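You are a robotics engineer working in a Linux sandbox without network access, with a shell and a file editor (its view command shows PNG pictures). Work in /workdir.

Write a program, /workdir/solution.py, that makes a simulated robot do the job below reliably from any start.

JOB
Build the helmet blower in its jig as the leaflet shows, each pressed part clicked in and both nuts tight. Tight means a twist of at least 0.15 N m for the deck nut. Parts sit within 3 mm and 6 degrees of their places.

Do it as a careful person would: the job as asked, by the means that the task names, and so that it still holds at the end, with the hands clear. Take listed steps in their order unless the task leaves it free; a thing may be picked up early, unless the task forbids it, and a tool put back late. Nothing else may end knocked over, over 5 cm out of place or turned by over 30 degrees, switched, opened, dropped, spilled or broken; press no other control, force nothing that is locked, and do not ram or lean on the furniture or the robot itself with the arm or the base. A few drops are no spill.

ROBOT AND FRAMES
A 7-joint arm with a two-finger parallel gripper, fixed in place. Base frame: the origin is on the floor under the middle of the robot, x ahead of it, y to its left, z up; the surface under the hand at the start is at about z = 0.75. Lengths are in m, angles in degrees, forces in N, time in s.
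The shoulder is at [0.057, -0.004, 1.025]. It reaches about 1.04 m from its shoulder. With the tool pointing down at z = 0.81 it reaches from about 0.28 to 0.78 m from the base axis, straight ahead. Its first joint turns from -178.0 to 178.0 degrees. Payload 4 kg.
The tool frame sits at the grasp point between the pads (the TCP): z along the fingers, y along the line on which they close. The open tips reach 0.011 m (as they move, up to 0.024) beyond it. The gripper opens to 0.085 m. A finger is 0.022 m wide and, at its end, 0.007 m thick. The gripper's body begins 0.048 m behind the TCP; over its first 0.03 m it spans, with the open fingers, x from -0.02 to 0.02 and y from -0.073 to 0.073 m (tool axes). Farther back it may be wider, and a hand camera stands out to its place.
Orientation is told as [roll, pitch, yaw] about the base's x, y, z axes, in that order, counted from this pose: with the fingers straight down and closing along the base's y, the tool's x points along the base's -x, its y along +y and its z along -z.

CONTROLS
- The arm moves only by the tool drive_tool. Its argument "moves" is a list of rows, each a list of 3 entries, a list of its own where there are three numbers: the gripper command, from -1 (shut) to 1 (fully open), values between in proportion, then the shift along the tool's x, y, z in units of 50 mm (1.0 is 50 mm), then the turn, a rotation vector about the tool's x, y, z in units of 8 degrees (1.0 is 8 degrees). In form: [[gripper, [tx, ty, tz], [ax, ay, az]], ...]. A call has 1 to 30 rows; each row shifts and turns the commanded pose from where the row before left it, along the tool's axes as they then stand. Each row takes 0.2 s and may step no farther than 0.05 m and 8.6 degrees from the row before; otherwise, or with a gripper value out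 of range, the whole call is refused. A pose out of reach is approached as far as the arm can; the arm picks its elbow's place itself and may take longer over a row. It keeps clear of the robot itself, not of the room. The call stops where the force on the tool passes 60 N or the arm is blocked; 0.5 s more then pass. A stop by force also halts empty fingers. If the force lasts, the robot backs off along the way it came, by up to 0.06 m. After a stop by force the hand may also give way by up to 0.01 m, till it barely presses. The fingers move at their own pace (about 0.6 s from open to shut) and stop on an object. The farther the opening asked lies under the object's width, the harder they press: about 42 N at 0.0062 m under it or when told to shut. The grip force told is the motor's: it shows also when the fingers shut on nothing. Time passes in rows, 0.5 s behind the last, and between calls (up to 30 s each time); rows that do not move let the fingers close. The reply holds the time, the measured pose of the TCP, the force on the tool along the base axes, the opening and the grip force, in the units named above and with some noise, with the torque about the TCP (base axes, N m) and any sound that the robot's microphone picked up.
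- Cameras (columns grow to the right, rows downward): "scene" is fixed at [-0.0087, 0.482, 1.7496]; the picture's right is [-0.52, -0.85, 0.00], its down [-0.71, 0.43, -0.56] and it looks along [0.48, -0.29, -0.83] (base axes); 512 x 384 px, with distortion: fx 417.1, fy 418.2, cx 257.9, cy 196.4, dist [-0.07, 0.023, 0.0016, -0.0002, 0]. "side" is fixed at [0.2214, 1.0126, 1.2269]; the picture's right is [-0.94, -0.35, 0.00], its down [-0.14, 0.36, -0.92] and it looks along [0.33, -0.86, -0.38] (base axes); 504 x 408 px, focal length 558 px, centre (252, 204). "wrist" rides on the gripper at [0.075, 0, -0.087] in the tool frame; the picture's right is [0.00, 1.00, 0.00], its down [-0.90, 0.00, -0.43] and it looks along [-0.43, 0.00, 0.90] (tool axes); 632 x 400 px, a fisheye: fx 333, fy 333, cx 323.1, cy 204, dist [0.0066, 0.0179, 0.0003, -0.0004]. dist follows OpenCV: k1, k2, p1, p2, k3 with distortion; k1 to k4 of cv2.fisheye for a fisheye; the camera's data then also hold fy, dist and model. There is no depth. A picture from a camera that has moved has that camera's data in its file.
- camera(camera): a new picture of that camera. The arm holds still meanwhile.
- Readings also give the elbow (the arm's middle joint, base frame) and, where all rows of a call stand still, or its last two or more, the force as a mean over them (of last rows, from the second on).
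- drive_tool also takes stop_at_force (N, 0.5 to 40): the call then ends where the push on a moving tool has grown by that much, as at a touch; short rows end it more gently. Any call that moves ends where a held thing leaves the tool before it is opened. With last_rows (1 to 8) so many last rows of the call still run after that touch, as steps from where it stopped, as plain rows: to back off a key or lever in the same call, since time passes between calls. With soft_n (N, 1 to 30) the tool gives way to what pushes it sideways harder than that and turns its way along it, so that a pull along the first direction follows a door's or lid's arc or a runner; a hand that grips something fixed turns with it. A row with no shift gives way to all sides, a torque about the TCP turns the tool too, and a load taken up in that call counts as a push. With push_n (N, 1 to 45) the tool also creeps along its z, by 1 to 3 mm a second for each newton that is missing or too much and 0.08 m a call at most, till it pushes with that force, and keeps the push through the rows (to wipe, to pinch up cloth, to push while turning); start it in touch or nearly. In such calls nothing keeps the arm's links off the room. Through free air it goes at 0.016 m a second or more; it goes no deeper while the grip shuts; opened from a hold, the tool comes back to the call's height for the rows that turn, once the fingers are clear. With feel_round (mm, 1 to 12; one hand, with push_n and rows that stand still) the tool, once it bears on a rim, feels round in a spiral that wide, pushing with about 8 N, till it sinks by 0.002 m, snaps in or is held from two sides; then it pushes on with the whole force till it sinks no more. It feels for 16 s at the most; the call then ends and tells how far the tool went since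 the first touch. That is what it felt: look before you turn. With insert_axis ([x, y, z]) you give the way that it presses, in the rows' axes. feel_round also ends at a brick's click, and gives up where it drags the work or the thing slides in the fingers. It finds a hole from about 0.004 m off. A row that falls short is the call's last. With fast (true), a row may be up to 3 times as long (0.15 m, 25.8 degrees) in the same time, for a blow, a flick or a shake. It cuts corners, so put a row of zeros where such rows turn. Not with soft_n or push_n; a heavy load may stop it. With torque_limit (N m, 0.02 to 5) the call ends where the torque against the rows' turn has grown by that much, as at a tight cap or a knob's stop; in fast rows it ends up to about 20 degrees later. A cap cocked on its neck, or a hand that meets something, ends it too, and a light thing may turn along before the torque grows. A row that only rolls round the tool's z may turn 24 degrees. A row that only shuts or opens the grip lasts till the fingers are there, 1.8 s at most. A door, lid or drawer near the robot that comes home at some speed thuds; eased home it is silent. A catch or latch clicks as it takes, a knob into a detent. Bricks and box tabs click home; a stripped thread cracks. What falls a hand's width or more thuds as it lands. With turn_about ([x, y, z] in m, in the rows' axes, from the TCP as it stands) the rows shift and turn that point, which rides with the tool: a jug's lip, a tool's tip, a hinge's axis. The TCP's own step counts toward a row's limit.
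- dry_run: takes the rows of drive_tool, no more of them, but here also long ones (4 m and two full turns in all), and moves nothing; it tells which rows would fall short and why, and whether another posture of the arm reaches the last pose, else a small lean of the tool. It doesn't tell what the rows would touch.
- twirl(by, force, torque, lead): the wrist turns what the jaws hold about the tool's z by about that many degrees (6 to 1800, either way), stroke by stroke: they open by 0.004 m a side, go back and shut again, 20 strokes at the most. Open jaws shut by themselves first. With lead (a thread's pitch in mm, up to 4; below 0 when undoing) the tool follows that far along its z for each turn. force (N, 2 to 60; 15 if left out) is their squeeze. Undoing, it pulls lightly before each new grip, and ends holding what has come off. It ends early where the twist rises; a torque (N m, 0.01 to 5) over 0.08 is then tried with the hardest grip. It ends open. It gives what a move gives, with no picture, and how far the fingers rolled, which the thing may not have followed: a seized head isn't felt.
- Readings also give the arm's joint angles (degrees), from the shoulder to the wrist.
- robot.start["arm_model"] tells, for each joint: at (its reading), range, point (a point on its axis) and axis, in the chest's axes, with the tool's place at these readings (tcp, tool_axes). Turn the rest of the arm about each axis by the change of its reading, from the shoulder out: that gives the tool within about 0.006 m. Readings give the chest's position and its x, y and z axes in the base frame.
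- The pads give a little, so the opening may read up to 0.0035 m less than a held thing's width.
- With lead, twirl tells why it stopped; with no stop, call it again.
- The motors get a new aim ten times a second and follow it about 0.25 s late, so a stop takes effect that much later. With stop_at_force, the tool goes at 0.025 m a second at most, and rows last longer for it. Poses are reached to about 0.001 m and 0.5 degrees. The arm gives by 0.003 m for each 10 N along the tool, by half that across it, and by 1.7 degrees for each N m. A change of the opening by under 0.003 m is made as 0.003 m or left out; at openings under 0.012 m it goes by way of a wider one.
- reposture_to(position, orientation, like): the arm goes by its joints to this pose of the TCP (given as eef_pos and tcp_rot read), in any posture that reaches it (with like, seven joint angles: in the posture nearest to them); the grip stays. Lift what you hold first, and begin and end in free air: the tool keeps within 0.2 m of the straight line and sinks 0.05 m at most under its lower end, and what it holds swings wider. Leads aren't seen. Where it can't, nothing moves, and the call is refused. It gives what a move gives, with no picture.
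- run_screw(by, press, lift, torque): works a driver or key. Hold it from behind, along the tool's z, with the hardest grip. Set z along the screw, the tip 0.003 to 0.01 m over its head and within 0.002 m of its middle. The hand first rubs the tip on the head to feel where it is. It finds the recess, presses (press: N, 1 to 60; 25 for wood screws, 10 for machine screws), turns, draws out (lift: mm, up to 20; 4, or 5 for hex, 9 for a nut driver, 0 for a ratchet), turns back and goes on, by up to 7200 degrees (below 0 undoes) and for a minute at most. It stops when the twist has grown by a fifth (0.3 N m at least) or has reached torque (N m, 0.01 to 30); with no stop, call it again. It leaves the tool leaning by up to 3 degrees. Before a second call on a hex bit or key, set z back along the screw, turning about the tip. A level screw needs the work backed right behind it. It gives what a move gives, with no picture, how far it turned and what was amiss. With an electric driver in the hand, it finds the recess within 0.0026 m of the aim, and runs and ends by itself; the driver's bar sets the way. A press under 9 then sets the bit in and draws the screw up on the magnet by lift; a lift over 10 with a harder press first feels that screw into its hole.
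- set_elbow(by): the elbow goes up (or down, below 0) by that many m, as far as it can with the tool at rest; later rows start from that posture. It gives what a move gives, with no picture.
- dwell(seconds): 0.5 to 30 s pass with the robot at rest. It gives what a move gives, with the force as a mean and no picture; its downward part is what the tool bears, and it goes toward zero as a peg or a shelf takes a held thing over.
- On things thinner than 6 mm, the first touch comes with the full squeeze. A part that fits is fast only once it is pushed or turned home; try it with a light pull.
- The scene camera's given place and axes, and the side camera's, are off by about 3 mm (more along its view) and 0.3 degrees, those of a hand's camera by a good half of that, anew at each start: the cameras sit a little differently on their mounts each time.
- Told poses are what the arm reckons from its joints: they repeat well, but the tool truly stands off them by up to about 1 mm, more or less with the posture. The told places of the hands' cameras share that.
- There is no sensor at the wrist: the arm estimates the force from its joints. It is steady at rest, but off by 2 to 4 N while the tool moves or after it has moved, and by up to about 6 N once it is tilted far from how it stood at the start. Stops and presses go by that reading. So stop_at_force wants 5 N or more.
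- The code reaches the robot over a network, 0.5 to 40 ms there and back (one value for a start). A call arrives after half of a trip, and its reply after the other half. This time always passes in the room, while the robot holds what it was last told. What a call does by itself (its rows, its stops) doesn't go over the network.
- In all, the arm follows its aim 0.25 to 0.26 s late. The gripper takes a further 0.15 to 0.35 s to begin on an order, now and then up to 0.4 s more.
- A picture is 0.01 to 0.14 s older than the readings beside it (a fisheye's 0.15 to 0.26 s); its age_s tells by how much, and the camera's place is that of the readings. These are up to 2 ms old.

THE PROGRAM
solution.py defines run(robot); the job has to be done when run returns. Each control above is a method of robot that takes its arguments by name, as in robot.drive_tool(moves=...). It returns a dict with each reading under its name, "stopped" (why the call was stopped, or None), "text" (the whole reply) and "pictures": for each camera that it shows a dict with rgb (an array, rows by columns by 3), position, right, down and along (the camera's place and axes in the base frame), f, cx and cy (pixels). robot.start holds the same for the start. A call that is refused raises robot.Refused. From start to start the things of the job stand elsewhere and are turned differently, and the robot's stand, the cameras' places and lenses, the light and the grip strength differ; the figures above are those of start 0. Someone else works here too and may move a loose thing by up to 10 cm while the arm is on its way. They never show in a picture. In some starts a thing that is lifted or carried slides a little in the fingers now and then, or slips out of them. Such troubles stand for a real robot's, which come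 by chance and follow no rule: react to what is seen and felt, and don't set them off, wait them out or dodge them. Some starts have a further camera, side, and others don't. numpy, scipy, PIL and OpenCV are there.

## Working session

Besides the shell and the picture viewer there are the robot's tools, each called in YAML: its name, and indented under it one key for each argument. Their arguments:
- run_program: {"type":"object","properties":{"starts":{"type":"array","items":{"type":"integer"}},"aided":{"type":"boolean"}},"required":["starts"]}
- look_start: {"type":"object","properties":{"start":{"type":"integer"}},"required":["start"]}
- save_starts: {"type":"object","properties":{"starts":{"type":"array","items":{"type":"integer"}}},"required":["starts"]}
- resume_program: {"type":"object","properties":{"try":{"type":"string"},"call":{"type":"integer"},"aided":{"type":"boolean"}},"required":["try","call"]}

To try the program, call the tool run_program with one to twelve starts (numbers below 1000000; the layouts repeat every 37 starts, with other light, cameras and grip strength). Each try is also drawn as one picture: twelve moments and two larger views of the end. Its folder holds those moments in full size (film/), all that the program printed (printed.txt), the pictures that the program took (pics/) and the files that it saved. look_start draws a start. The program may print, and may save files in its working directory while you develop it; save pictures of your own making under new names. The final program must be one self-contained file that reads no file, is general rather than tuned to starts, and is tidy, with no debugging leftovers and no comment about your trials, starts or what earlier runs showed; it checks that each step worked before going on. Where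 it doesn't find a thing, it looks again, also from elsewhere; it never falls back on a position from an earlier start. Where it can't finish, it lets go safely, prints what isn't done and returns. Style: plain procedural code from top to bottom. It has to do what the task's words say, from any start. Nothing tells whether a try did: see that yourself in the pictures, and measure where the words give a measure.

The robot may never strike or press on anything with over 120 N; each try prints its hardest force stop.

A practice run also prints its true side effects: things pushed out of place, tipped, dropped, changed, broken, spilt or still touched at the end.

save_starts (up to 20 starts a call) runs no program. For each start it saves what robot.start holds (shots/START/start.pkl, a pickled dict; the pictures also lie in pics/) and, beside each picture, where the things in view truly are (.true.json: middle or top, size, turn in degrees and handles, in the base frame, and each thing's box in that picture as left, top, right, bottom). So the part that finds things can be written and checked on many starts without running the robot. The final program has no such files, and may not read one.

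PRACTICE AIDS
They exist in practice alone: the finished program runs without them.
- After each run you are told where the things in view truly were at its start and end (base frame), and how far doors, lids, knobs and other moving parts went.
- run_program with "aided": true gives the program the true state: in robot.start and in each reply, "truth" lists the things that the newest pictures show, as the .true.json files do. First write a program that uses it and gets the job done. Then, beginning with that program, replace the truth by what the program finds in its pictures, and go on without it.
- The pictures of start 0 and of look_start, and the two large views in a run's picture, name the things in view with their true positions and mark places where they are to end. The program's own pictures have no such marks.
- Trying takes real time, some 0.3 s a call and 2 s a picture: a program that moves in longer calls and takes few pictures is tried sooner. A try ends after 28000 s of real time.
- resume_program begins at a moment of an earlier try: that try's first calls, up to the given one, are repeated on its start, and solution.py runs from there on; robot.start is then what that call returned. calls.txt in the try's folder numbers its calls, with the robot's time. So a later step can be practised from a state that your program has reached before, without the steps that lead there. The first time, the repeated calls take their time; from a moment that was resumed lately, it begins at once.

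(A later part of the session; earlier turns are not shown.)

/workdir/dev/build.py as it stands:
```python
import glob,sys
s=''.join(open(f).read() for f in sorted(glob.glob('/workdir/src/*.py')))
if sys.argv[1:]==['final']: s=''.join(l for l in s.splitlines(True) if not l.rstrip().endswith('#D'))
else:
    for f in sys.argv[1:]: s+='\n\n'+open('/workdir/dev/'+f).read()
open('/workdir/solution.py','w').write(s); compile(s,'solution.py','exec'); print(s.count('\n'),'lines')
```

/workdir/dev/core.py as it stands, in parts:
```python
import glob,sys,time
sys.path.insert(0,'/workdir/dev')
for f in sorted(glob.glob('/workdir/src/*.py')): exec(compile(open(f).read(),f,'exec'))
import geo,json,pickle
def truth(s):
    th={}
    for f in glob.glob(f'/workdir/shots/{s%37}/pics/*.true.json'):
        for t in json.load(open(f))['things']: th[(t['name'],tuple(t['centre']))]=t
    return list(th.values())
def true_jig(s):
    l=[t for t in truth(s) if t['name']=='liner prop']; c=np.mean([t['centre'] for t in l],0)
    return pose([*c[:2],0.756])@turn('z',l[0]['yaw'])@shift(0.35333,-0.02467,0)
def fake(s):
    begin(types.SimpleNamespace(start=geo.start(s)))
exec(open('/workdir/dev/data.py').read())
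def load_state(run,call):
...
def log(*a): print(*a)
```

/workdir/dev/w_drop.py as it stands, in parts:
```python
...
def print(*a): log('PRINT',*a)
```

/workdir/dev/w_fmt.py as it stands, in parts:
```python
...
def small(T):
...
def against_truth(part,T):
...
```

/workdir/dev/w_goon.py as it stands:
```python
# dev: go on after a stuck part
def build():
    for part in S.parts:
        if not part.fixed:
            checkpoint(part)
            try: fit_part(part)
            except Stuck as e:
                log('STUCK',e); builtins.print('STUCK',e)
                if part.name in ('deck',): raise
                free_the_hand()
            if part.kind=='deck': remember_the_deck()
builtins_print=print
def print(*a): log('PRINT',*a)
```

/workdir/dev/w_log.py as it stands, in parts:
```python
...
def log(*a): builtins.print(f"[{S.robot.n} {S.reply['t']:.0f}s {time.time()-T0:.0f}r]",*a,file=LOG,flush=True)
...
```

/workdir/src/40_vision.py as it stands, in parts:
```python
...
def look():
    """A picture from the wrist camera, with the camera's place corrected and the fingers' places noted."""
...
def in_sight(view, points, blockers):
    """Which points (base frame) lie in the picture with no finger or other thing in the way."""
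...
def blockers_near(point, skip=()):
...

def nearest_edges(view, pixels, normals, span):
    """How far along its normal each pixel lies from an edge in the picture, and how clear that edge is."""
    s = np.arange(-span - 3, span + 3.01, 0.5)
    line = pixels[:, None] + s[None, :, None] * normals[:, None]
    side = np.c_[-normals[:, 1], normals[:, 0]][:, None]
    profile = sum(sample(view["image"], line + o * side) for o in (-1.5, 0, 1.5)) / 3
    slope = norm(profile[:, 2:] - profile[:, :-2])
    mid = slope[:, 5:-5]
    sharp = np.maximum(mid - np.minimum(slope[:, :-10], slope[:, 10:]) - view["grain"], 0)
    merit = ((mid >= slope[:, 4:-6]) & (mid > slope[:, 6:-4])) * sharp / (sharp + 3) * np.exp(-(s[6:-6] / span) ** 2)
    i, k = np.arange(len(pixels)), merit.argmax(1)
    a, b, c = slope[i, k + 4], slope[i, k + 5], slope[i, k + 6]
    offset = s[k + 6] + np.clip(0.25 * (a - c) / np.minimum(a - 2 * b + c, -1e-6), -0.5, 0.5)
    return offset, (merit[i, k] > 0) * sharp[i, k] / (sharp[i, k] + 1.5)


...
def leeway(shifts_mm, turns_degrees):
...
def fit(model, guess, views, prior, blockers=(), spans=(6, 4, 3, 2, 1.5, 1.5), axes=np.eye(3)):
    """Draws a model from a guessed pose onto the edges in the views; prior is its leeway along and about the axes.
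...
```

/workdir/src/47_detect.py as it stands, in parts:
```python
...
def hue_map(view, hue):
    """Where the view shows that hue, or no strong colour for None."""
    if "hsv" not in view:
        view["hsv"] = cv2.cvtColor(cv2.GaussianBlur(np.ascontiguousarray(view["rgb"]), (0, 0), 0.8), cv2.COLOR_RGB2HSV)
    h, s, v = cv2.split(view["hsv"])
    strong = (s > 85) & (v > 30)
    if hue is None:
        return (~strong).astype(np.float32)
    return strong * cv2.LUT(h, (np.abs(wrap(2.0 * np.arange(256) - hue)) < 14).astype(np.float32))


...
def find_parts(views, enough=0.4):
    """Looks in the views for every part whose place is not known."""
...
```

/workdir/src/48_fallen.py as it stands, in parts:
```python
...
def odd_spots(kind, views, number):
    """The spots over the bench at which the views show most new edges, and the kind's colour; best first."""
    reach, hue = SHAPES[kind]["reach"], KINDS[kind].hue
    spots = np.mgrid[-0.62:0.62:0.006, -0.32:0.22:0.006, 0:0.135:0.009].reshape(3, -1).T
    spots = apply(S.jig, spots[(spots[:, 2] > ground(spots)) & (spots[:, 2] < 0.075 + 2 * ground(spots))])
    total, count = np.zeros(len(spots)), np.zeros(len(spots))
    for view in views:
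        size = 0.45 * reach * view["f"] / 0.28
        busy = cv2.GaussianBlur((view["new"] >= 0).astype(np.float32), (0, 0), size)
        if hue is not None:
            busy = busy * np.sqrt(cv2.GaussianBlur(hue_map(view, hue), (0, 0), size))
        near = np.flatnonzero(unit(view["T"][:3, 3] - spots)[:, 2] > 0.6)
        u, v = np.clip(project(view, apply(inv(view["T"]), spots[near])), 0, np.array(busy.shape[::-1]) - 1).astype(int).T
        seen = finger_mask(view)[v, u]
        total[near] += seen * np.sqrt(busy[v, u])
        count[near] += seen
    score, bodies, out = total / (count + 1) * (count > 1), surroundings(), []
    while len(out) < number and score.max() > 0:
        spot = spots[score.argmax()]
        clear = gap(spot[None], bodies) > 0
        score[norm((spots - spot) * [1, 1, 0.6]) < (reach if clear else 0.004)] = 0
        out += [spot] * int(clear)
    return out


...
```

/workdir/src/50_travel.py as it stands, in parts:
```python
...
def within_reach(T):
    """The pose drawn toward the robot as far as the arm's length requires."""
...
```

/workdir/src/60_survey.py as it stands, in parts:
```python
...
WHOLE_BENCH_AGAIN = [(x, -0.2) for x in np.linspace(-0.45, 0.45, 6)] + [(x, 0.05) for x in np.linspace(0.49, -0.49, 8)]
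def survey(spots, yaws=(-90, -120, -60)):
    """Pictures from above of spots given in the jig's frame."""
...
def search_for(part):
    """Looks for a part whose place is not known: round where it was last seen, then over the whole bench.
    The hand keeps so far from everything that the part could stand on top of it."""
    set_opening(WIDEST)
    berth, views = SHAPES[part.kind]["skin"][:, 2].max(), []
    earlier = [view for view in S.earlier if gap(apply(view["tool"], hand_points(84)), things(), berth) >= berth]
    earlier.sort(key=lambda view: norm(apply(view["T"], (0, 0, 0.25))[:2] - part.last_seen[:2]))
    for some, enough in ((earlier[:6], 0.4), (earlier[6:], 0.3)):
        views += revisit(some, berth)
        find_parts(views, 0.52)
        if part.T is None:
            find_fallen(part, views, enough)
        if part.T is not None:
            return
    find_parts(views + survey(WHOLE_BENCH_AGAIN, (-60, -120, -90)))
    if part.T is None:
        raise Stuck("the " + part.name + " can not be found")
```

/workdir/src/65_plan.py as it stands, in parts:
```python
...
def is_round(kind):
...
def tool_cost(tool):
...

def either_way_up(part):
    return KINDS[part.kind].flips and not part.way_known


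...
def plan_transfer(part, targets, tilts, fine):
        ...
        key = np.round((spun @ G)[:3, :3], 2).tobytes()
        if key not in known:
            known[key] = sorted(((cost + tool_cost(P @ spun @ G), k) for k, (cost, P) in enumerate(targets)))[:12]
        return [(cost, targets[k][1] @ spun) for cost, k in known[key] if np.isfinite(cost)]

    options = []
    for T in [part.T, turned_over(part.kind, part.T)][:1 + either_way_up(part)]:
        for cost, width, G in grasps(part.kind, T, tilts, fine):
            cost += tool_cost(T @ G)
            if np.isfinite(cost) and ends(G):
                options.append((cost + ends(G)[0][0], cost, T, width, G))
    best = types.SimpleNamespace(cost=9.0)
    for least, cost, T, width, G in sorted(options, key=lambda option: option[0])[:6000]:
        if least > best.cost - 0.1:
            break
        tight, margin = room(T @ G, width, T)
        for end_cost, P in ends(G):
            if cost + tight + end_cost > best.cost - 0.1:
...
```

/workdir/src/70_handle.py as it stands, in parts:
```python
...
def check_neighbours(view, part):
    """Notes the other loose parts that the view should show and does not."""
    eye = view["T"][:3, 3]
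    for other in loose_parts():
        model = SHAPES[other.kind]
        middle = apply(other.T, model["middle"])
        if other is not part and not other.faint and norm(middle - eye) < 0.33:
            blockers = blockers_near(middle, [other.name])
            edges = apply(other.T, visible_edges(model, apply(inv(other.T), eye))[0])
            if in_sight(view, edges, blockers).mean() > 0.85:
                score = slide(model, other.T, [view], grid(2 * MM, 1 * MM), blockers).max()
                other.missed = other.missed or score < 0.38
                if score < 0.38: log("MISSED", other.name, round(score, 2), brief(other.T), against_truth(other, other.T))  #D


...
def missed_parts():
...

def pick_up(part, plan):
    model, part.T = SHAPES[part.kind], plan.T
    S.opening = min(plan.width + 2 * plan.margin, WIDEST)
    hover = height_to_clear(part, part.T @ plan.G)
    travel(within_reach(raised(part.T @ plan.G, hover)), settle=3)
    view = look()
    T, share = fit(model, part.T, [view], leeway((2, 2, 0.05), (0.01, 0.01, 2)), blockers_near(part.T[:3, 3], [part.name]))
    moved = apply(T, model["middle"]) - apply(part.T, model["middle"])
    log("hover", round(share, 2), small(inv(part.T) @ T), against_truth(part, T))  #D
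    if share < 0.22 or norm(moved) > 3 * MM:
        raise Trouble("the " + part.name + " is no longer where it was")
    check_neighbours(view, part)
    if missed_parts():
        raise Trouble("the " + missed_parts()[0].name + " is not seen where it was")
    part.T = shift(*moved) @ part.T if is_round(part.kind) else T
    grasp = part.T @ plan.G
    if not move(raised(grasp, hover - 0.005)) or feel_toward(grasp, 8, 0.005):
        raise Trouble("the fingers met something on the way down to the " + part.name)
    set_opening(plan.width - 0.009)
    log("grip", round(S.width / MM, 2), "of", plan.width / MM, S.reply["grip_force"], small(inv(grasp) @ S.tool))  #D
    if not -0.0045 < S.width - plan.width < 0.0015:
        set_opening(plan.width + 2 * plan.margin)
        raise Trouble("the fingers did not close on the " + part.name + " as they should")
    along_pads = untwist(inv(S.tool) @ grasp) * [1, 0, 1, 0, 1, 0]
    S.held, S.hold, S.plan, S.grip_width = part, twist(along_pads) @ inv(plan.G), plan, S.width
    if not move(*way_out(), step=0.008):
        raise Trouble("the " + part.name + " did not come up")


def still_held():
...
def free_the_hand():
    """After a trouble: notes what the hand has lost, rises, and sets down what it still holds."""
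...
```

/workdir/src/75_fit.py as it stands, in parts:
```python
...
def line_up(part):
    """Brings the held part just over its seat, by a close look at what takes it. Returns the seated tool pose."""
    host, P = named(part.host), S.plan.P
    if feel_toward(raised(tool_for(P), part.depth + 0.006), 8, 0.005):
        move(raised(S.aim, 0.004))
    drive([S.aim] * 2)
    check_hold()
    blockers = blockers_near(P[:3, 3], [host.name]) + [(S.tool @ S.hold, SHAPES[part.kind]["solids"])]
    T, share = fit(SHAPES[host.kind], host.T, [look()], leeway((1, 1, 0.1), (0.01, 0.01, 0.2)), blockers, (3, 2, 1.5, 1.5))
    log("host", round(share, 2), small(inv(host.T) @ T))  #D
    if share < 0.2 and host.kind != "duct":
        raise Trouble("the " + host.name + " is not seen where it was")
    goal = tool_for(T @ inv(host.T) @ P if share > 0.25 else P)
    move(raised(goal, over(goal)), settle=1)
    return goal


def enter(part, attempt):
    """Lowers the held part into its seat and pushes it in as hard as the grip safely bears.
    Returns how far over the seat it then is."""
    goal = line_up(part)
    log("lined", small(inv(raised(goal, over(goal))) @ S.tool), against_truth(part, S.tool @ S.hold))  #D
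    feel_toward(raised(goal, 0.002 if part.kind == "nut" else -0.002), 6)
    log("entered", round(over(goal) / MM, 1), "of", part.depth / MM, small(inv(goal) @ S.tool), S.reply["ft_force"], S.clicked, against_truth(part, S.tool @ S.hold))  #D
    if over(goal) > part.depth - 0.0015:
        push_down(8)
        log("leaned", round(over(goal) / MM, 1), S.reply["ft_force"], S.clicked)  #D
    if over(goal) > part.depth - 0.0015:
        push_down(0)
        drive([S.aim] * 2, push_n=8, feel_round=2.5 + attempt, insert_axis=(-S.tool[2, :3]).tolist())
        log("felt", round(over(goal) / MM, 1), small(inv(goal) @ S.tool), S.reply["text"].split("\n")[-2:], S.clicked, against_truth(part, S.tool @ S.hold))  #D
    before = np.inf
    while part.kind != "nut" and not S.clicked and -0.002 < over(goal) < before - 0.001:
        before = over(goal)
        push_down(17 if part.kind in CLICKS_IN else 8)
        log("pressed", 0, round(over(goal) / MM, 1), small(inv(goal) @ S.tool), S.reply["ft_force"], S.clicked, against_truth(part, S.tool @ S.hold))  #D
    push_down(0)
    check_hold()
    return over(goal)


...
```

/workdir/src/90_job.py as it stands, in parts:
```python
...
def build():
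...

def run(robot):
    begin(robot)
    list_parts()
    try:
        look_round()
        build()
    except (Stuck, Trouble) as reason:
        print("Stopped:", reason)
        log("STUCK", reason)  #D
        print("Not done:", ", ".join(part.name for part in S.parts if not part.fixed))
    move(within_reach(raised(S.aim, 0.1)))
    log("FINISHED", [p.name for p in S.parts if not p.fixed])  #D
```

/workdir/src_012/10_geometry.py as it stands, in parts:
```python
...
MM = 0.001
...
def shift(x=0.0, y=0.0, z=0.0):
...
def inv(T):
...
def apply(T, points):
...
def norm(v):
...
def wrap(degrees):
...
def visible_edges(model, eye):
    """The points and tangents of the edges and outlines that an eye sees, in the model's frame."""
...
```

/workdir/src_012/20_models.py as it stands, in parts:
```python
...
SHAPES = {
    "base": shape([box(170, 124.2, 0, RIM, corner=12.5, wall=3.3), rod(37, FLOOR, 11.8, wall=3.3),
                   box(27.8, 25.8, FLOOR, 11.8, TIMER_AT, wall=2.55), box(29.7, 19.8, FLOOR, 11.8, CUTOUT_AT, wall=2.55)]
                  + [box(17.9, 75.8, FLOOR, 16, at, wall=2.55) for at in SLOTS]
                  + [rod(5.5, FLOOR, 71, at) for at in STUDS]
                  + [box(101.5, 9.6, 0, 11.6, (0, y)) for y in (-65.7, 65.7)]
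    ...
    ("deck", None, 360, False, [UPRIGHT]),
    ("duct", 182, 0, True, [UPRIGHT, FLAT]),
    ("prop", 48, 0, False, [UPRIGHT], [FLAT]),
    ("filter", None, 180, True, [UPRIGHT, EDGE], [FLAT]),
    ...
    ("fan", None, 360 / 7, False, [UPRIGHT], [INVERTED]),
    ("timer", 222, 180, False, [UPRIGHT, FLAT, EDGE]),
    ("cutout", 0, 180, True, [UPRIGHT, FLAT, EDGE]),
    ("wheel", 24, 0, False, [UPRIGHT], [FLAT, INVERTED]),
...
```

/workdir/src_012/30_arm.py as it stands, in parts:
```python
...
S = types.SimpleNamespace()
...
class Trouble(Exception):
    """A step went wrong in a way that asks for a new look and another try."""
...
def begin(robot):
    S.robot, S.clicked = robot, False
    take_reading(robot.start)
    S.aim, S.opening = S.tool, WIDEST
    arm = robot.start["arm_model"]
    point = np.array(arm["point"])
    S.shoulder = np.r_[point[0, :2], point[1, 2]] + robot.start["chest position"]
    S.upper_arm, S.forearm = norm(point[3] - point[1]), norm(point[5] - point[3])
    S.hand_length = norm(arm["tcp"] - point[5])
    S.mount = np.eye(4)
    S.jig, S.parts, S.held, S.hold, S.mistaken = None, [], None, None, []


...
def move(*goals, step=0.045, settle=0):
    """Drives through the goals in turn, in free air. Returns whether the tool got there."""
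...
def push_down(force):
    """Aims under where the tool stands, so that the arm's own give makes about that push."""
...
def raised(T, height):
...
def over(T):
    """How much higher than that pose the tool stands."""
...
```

View /workdir/tmp/a.png

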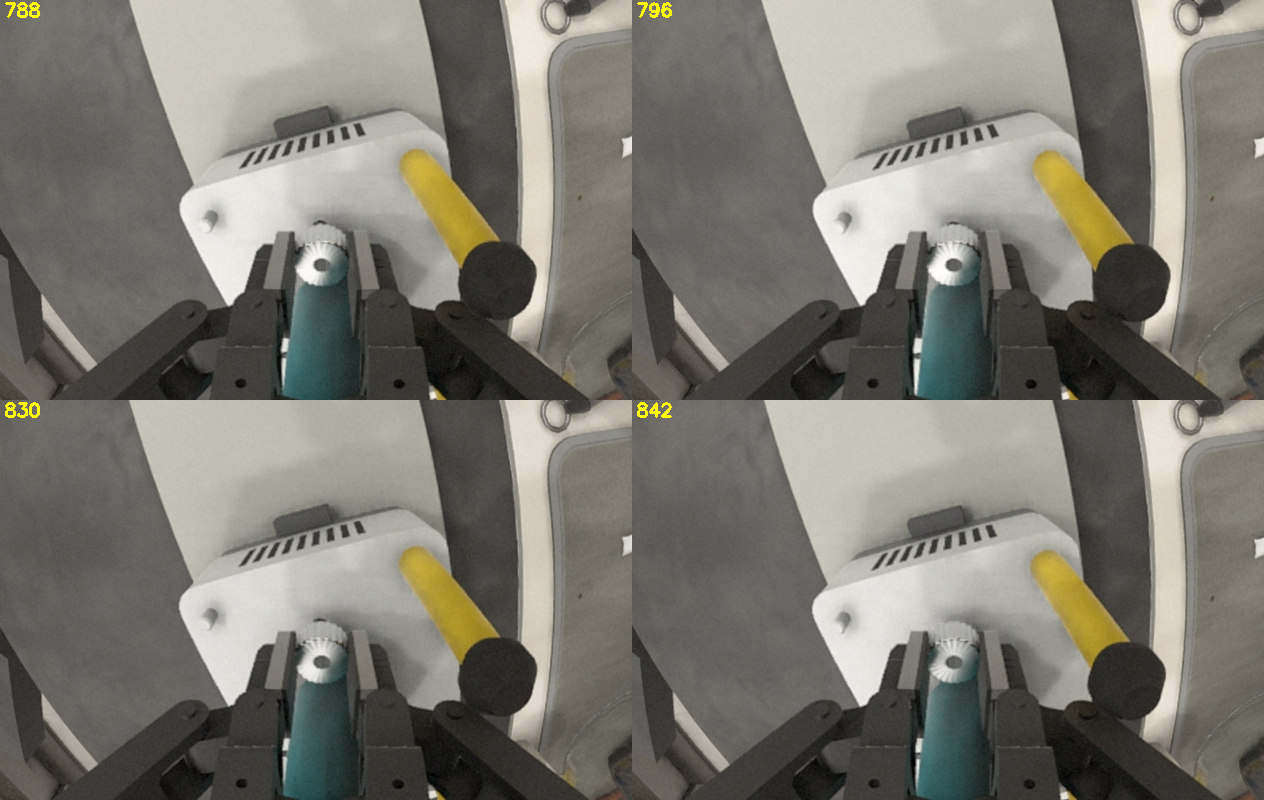

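```bash
cd /workdir; cp -r src src_014; python3 - <<'EOF'
import re
def sub(f,a,b):
    p='/workdir/src/'+f; s=open(p).read(); assert s.count(a)==1,(f,a,s.count(a)); open(p,'w').write(s.replace(a,b))
sub('47_detect.py','''    """Where the view shows that hue, or no strong colour for None."""
    if "hsv" not in view:
        view["hsv"] = cv2.cvtColor(cv2.GaussianBlur(np.ascontiguousarray(view["rgb"]), (0, 0), 0.8), cv2.COLOR_RGB2HSV)
    h, s, v = cv2.split(view["hsv"])
    strong = (s > 85) & (v > 30)
    if hue is None:
        return (~strong).astype(np.float32)
    return strong * cv2.LUT(h, (np.abs(wrap(2.0 * np.arange(256) - hue)) < 14).astype(np.float32))
''','''    """Where the view, rid of its colour cast, shows that hue, or no strong colour for None."""
    if "hsv" not in view:
        rgb = cv2.GaussianBlur(np.asarray(view["rgb"], np.float32), (0, 0), 0.8)
        some = rgb[::6, ::6].reshape(-1, 3) + 1
        cast = np.median(some / some.mean(1, keepdims=True), 0)
        view["hsv"] = cv2.cvtColor(np.clip(rgb / cast, 0, 255).astype(np.uint8), cv2.COLOR_RGB2HSV)
    h, s, v = cv2.split(view["hsv"])
    if hue is None:
        return ((s < 85) | (v < 30)).astype(np.float32)
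    return ((s > 55) & (v > 30)) * cv2.LUT(h, (np.abs(wrap(2.0 * np.arange(256) - hue)) < 12).astype(np.float32))
''')
sub('20_models.py','("duct", 182,','("duct", 185,'); sub('20_models.py','("prop", 48,','("prop", 46,'); sub('20_models.py','("timer", 222,','("timer", 221,'); sub('20_models.py','("cutout", 0,','("cutout", 1,')
sub('48_fallen.py','0:0.135:0.009','0:0.19:0.009')
sub('60_survey.py','''    find_parts(views + survey(WHOLE_BENCH_AGAIN, (-60, -120, -90)))
''','''    views.clear()
    find_parts(survey(WHOLE_BENCH_AGAIN, (-60, -120, -90)))
''')
sub('40_vision.py','''def nearest_edges(''','''def share_in_sight(model, T, view, blockers):
    """How much of the edges that a model turns to the camera the view can show."""
    points = visible_edges(model, apply(inv(T), view["T"][:3, 3]))[0]
    return in_sight(view, apply(T, points), blockers).mean()


def nearest_edges(''')
sub('70_handle.py','''            edges = apply(other.T, visible_edges(model, apply(inv(other.T), eye))[0])
            if in_sight(view, edges, blockers).mean() > 0.85:
''','''            if share_in_sight(model, other.T, view, blockers) > 0.85:
''')
sub('70_handle.py','''    view = look()
    T, share = fit(model, part.T, [view], leeway((2, 2, 0.05), (0.01, 0.01, 2)), blockers_near(part.T[:3, 3], [part.name]))
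    moved = apply(T, model["middle"]) - apply(part.T, model["middle"])
    log("hover", round(share, 2), small(inv(part.T) @ T), against_truth(part, T))  #D
    if share < 0.22 or norm(moved) > 3 * MM:
        raise Trouble("the " + part.name + " is no longer where it was")
    check_neighbours(view, part)
    if missed_parts():
        raise Trouble("the " + missed_parts()[0].name + " is not seen where it was")
    part.T = shift(*moved) @ part.T if is_round(part.kind) else T
    grasp = part.T @ plan.G
''','''    S.grasps_tried.append(part.T @ plan.G)
    last_look(part)
    grasp = part.T @ plan.G
''')
sub('70_handle.py','''def pick_up(part, plan):
    model, part.T = SHAPES[part.kind], plan.T
''','''def last_look(part):
    """Checks from right over a part that it and its neighbours are still there, and refines its place."""
    model, view, blockers = SHAPES[part.kind], look(), blockers_near(part.T[:3, 3], [part.name])
    if share_in_sight(model, part.T, view, blockers) > 0.2:
        T, share = fit(model, part.T, [view], leeway((2, 2, 0.05), (0.01, 0.01, 2)), blockers)
        moved = apply(T, model["middle"]) - apply(part.T, model["middle"])
        log("hover", round(share, 2), small(inv(part.T) @ T), against_truth(part, T))  #D
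        if share < 0.22 or norm(moved) > 3 * MM:
            raise Trouble("the " + part.name + " is no longer where it was")
        part.T = shift(*moved) @ part.T if is_round(part.kind) else T
    check_neighbours(view, part)
    if missed_parts():
        S.grasps_tried.pop()
        raise Trouble("the " + missed_parts()[0].name + " is not seen where it was")


def pick_up(part, plan):
    part.T = plan.T
''')
sub('70_handle.py','''        raise Trouble("the " + part.name + " did not come up")
''','''        raise Trouble("the " + part.name + " did not come up")
    S.grasps_tried.clear()
''')
sub('30_arm.py','''    S.jig, S.parts, S.held, S.hold, S.mistaken = None, [], None, None, []
''','''    S.jig, S.held, S.hold = None, None, None
    S.parts, S.mistaken, S.grasps_tried = [], [], []
''')
sub('65_plan.py','''def either_way_up(''','''def failures_near(tool):
    """How often a grasp much like this one has just failed."""
    return sum(norm(tool[:3, 3] - other[:3, 3]) < 0.008 and norm(tool[:3, :3] - other[:3, :3]).max() < 0.4
               for other in S.grasps_tried)


def either_way_up(''')
sub('65_plan.py','cost += tool_cost(T @ G)\n','cost += tool_cost(T @ G) + 0.8 * failures_near(T @ G)\n')
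sub('75_fit.py','''    T, share = fit(SHAPES[host.kind], host.T, [look()], leeway((1, 1, 0.1), (0.01, 0.01, 0.2)), blockers, (3, 2, 1.5, 1.5))
    log("host", round(share, 2), small(inv(host.T) @ T))  #D
    if share < 0.2 and host.kind != "duct":
''','''    model, view = SHAPES[host.kind], look()
    T, share = fit(model, host.T, [view], leeway((1, 1, 0.1), (0.01, 0.01, 0.2)), blockers, (3, 2, 1.5, 1.5))
    log("host", round(share, 2), small(inv(host.T) @ T), round(share_in_sight(model, host.T, view, blockers), 2))  #D
    if share < 0.15 and share_in_sight(model, host.T, view, blockers) > 0.25:
''')
sub('75_fit.py','''        log("leaned", round(over(goal) / MM, 1), S.reply["ft_force"], S.clicked)  #D
    if over(goal) > part.depth - 0.0015:
        push_down(0)
''','''        push_down(0)
        log("leaned", round(over(goal) / MM, 1), S.reply["ft_force"], S.clicked)  #D
    if over(goal) > part.depth - 0.0015:
''')
sub('90_job.py','''def run(robot):
''','''def leave():
    """Sets down what the hand may still hold and takes it clear."""
    for _ in range(3):
        try:
            free_the_hand()
            break
        except Trouble as trouble:
            print("Trying again:", trouble)
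    move(within_reach(raised(S.aim, 0.05)))


def run(robot):
''')
sub('90_job.py','''    move(within_reach(raised(S.aim, 0.1)))
    log("FIN''','''    leave()
    log("FIN''')
sub('90_job.py','''        build()
    except''','''        build()
        print("The blower is built.")
    except''')
EOF
cat dev/t4.py; grep -h "entered" runs/012_*/log.txt | awk '{d=$7-$5; printf "%.1f/%s ", $5,$7}' | tr ' ' '\n' | sort -t/ -k2,2n -k1,1n | awk -F/ '{a[$2]=a[$2]" "$1} END{for(k in a) print k":"a[k]}'
```

```text
exec(open('/workdir/dev/core.py').read())
NAMES={'deck':'blower deck','duct':'air duct','prop':'liner prop','filter':'air filter','heater':'heater ring','guard':'nozzle guard','fan':'fan','timer':'timer','cutout':'thermal cutout','wheel':'timer wheel','motor':'fan motor','nut':'deck nut'}
def err(kind,T):
    c=apply(T,SHAPES[kind]['middle']); l=[t for t in TR if t['name']==NAMES[kind]]
    t=min(l,key=lambda t:norm(c-t['centre'])); return norm(c-t['centre'])*1e3,t
def debug(kind,g,f):
    out=[]
    for (a,_),(b,T) in zip(g,f):
        e,t=err(kind,T); tl=angle_between(T[:3,2],UP)
        ok=e<8 or (kind=='prop' and b>0.4)
        if ok: good.setdefault(kind,[]).append((a,b))
        else: bad.setdefault(kind,[]).append((a,b))
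        if verbose: out.append(f"{a:.2f}/{b:.2f}"+(f"[e{e:.1f} t{tl:.0f}/{t['tilt']}]" if e<8 else f"({','.join(str(int(x)) for x in apply(inv(S.jig)@T,SHAPES[kind]['middle'])[:2]*1e3)})"))
    if verbose: print(' ',kind,*out,f'{time.time()-t0:.1f}s')
good={};bad={}
verbose=len(sys.argv)<4
for s in sys.argv[1:]:
    V=run_views(f'008_start{s}')[:12]; TR=truth(int(s)); t0=time.time()
    new_part('base','base',S.jig,True)
    for k in KINDS:
        for i in range({'prop':4,'filter':2,'nut':2}.get(k,1)): new_part(k+str(i),k)
    find_parts(V)
    msg=[]
    for p in S.parts[1:]:
        if p.T is None: msg.append(p.name+' MISSING'); continue
        e,t=err(p.kind,p.T); tl=angle_between(p.T[:3,2],UP); dt=min(abs(tl-t['tilt']),abs(180-tl-t['tilt']))
        if (e>4.5 or dt>4) and not(p.kind=='prop' and 45<e<60): msg.append(f"{p.name} e{e:.1f} tilt {tl:.0f}/{t['tilt']}")
    print(s,f'{time.time()-t0:.1f}s',*msg,sep=' | ')
    pickle.dump([(p.name,p.kind,p.T) for p in S.parts],open(f'/workdir/tmp/parts{s}.pkl','wb'))
if not verbose:
    for k in KINDS: print(k,'good min',np.round(np.min(good[k],0),2),'bad max',np.round(np.max(bad.get(k,[(0,0)]),0),2))
if not verbose: print([round(v['grain'],2) for v in V[:3]])
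9.0: -0.0 0.7 0.7 0.7 0.8 0.9 0.9 0.9 1.0 1.0 1.0 1.0 1.0 1.1 1.1 1.1 1.2 1.2 1.3 1.3 1.3 1.3 1.4 1.4 1.4 1.4 1.4 1.4 1.4 1.5 1.5 1.5 1.5 1.5 1.6 1.6 1.6 1.7 1.7 1.7 2.3 3.7 4.4 5.4 5.4 5.5 5.5 5.5 5.6 5.8 5.8 5.9 6.0 6.1 6.1 6.1 6.1 6.1 6.9 8.2 8.7 8.9 8.9 9.6 9.6 9.8 9.9 9.9 9.9 10.0 10.1 10.1 10.1
11.0: -2.7 1.3 9.9 10.1 10.2 10.2 10.2 10.6 10.8 11.0 11.1 11.2
14.0: -1.4 -0.1 -0.1 -0.0 0.0 0.0 0.0 0.2 0.2 0.3 0.4 0.5 12.3 13.7 14.5
10.0: 1.1 1.1 1.2 1.3 1.3 2.3 8.8 9.0 9.2 9.9 9.9 10.9
12.0: -0.4 -0.3 -0.2 -0.1 -0.1 0.0 0.1 0.1 0.1 0.2 0.2 0.3 2.6 10.6 11.1 11.2 11.8 12.0 12.2 12.3 12.3 12.4 13.1 16.0
8.0: 1.2 1.3 1.3 1.3 1.4 1.4 1.4 1.4 1.5 1.7 5.8 5.8 5.9 6.1 6.2 6.2 6.4 6.4 6.5 6.9 6.9 7.0 7.0 7.2 7.2 7.3 7.4 7.6 7.8 7.8 7.9 7.9 7.9 8.0 8.0 8.1 13.1
15.0: -0.4 -0.2 -0.1 -0.0 -0.0 0.1 0.6 0.8 1.3 1.4 1.5 1.5 14.5 14.6 14.7 14.8 14.9 14.9 15.0 15.1 15.3 15.7 16.2 16.5
7.7: 0.9 1.0 1.1 1.2 1.4 1.4 2.2 7.3 7.6 7.7 7.7 7.9 8.2
```

```bash
cd /workdir; for r in runs/012_*; do egrep "entered|leaned|felt|CHECKPOINT|pressed" $r/log.txt | awk '/CHECKPOINT/{if(f)print n": "s; n=$5" "$6; s=""; f=0; next} /entered/{s=s" e"$5"/"$7} /leaned/{s=s" l"$5; f=1} /felt/{s=s" f"$5} /pressed/{s=s" p"$6} END{if(f)print n": "s}'; done | sed 's/peakMB//' | sort | cut -c1-110 | awk '{k=$1; a[k]=a[k]" ;"substr($0,index($0,":")+1)} END{for(k in a) print k, a[k]}'
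```

```text
heater  ;  e14.5/15.0 l10.5 p1.6 p0.1 p0.0 ;  e14.7/15.0 l14.6 f-0.7 p-1.8 p-1.8 ;  e15.3/15.0 l15.3 f0.1 p-0.1 ;  e15.7/15.0 l15.6 f0.4 p0.3 ;  e16.5/15.0 l15.8 f1.1 p1.1
left  ;  e10.6/12.0 l6.2 p-0.3 p-0.5 ;  e12.0/12.0 l11.8 f0.3 p-0.3 ;  e12.2/12.0 l12.0 f0.2 p0.1 ;  e12.3/12.0 l11.9 f0.3 p-0.0 ;  e12.4/12.0 l8.4 p1.3 p0.9 ;  e13.1/12.0 l12.6 f1.7 p1.6 ;  e16.0/12.0 l11.4 f4.7 p4.6 ;  e8.2/9.0 l8.1 f6.0 ;  e9.8/9.0 l5.8
guard  ;  e7.3/7.7 l7.2 f6.2 p4.6 p3.2 p2.8 e1.4/7.7 p1.1 ;  e7.6/7.7 l7.4 f0.5 p-0.0 ;  e7.7/7.7 l7.6 f1.2 p0.9 ;  e7.7/7.7 l7.6 f1.4 p0.9 ;  e7.9/7.7 l7.8 f1.7 p1.1 ;  e8.2/7.7 l8.1 f2.8 p1.8 p1.8
fan  ;  e10.1/11.0 l5.3 p0.5 p0.3 ;  e10.2/11.0 l5.4 p0.7 p0.5 ;  e10.2/11.0 l5.9 p0.7 p0.5 ;  e10.2/11.0 l6.2 p0.5 p0.3 ;  e10.6/11.0 l10.6 f1.0 p0.7 ;  e10.8/11.0 l10.7 f0.5 p0.2 ;  e11.0/11.0 l11.0 f3.9 p3.7 ;  e11.1/11.0 l11.1 f0.1 p-0.2 ;  e11.2/11.0 l11.1 f1.1 p0.8 ;  e9.9/11.0 l5.4 p0.6 p-0.5
right  ;  e11.1/12.0 l6.6 p-0.2 p-0.3 ;  e11.2/12.0 l10.7 f0.3 p0.0 ;  e11.8/12.0 l7.6 p1.2 p1.0 ;  e12.3/12.0 l12.1 f1.2 p1.0 ;  e10.1/9.0 l10.0 f3.6 ;  e10.1/9.0 l8.6 f4.1 ;  e9.6/9.0 l9.6 f4.8 ;  e9.9/9.0 l9.8 f5.4
prop  ;  e8.7/9.0 l4.7 p1.4 p1.3 ;  e8.9/9.0 l4.4 p0.9 p0.5 ;  e9.6/9.0 l5.1 p1.2 p1.0 ;  e9.9/9.0 l9.9 f1.0 p-0.5 ;  e8.9/9.0 l4.6 p1.1 p0.9 ;  e10.0/9.0 l10.0 f6.6 p6.2 e10.1/9.0 l10.0 f6.6 p6.5 e1.4/9.0 p0.1 ;  e9.9/9.0 l5.8 p1.1 p-0.0
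motor  ;  e6.9/8.0 l2.8 p1.0 p1.0 ;  e7.8/8.0 l7.3 f1.5 p0.0 ;  e7.9/8.0 l7.8 f1.7 p0.2
duct  ;  e14.6/15.0 l14.6 f1.1 p0.6 ;  e14.8/15.0 l14.7 f1.0 p0.8 ;  e14.9/15.0 l14.8 f1.0 p-0.0 p-0.1 ;  e14.9/15.0 l14.8 f1.3 p1.1 ;  e15.0/15.0 l14.9 f1.8 p1.0 ;  e15.1/15.0 l15.0 f0.9 p0.8 ;  e16.2/15.0 l16.1 f2.6 p2.1
timer  ;  e13.1/8.0 l13.0 f7.9 p5.1 ;  e7.0/8.0 l5.9 p0.4 ;  e7.6/8.0 l5.8 p3.2 p-0.4 ;  e7.8/8.0 l5.7 p2.7 p-0.6 ;  e10.9/10.0 l10.9 f2.4 p0.7 ;  e8.8/10.0 l4.5 p0.7 p-0.7 ;  e9.0/10.0 l9.0 f0.7 p-1.5 ;  e9.2/10.0 l4.3 p0.9 p0.7 ;  e9.9/10.0 l9.8 f1.2 p0.7 ;  e9.9/10.0 l9.9 f1.5 p0.7
deck  ;  e13.7/14.0 l9.6 p0.8 p0.4 ;  e14.5/14.0 l13.8 f7.8 p7.4 e-1.4/14.0 p-4.6 e0.2/14.0 p-0.0 e0.3/14.0 p0.0
cutout  ;  e6.5/8.0 l1.6 p0.6 p-0.4 ;  e7.0/8.0 l7.0 f1.1 p-0.3 ;  e7.2/8.0 l7.1 f1.0 p-0.3 ;  e7.3/8.0 l7.2 f1.2 p-0.3 ;  e7.4/8.0 l7.3 f1.4 p0.2 ;  e7.9/8.0 l7.8 f1.0 p-0.5 ;  e7.9/8.0 l7.9 f1.2 p-0.2 ;  e8.0/8.0 l7.9 f0.2 p-0.0 e6.9/8.0 l2.4 p1.0 p0.1 ;  e8.0/8.0 l7.9 f1.4 p0.9 ;  e8.1/8.0 l8.1 f0.3 p0.2 e7.2/8.0 l7.1 f1.1 p0.7
```

```bash
cd /workdir; sed -i "s/new_part('base','base',S.jig,True)/new_part('base','base',S.jig,True)/" dev/t4.py; sed -i "s/new_part(k+str(i),k)/new_part(k if k=='deck' else k+str(i),k)/" dev/t4.py; (timeout 560 python3 dev/t4.py 0 1 4 10 11 15 > tmp/o1.txt 2>&1 &  timeout 560 python3 dev/t4.py 19 22 26 29 30 32 > tmp/o2.txt 2>&1; wait); cat tmp/o1.txt tmp/o2.txt
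```

```text
0 | 15.9s
1 | 10.6s
4 | 11.5s
10 | 10.3s
11 | 10.1s
15 | 11.7s
deck good min [0.26 0.14] bad max [0.33 0.2 ]
duct good min [0.72 0.48] bad max [0.42 0.14]
prop good min [0.33 0.49] bad max [0.29 0.14]
filter good min [0.58 0.55] bad max [0 0]
heater good min [0.67 0.53] bad max [0 0]
guard good min [0.34 0.47] bad max [0.2  0.23]
fan good min [0.27 0.58] bad max [0 0]
timer good min [0.45 0.62] bad max [0 0]
cutout good min [0.67 0.59] bad max [0 0]
wheel good min [0.78 0.6 ] bad max [0 0]
motor good min [0.3  0.44] bad max [0.37 0.31]
nut good min [0.57 0.55] bad max [0 0]
[0.83, 0.86, 0.9]
19 | 10.7s
22 | 10.3s
26 | 14.2s
29 | 13.7s
30 | 9.8s
32 | 11.2s
deck good min [0.62 0.53] bad max [0 0]
duct good min [0.7  0.54] bad max [0 0]
prop good min [0.36 0.44] bad max [0.27 0.3 ]
filter good min [0.54 0.51] bad max [0.49 0.32]
heater good min [0.65 0.54] bad max [0 0]
guard good min [0.34 0.46] bad max [0.2  0.22]
fan good min [0.27 0.5 ] bad max [0.22 0.18]
timer good min [0.27 0.59] bad max [0 0]
cutout good min [0.69 0.63] bad max [0 0]
wheel good min [0.79 0.54] bad max [0 0]
motor good min [0.33 0.46] bad max [0.35 0.29]
nut good min [0.59 0.52] bad max [0.38 0.4 ]
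[0.89, 0.94, 0.97]
```

```bash
cd /workdir; python3 dev/build.py w_fmt.py w_log.py w_goon.py; python3 -m pyflakes solution.py 2>&1 | head
```

```text
2138 lines
python3.13: No module named pyflakes
```

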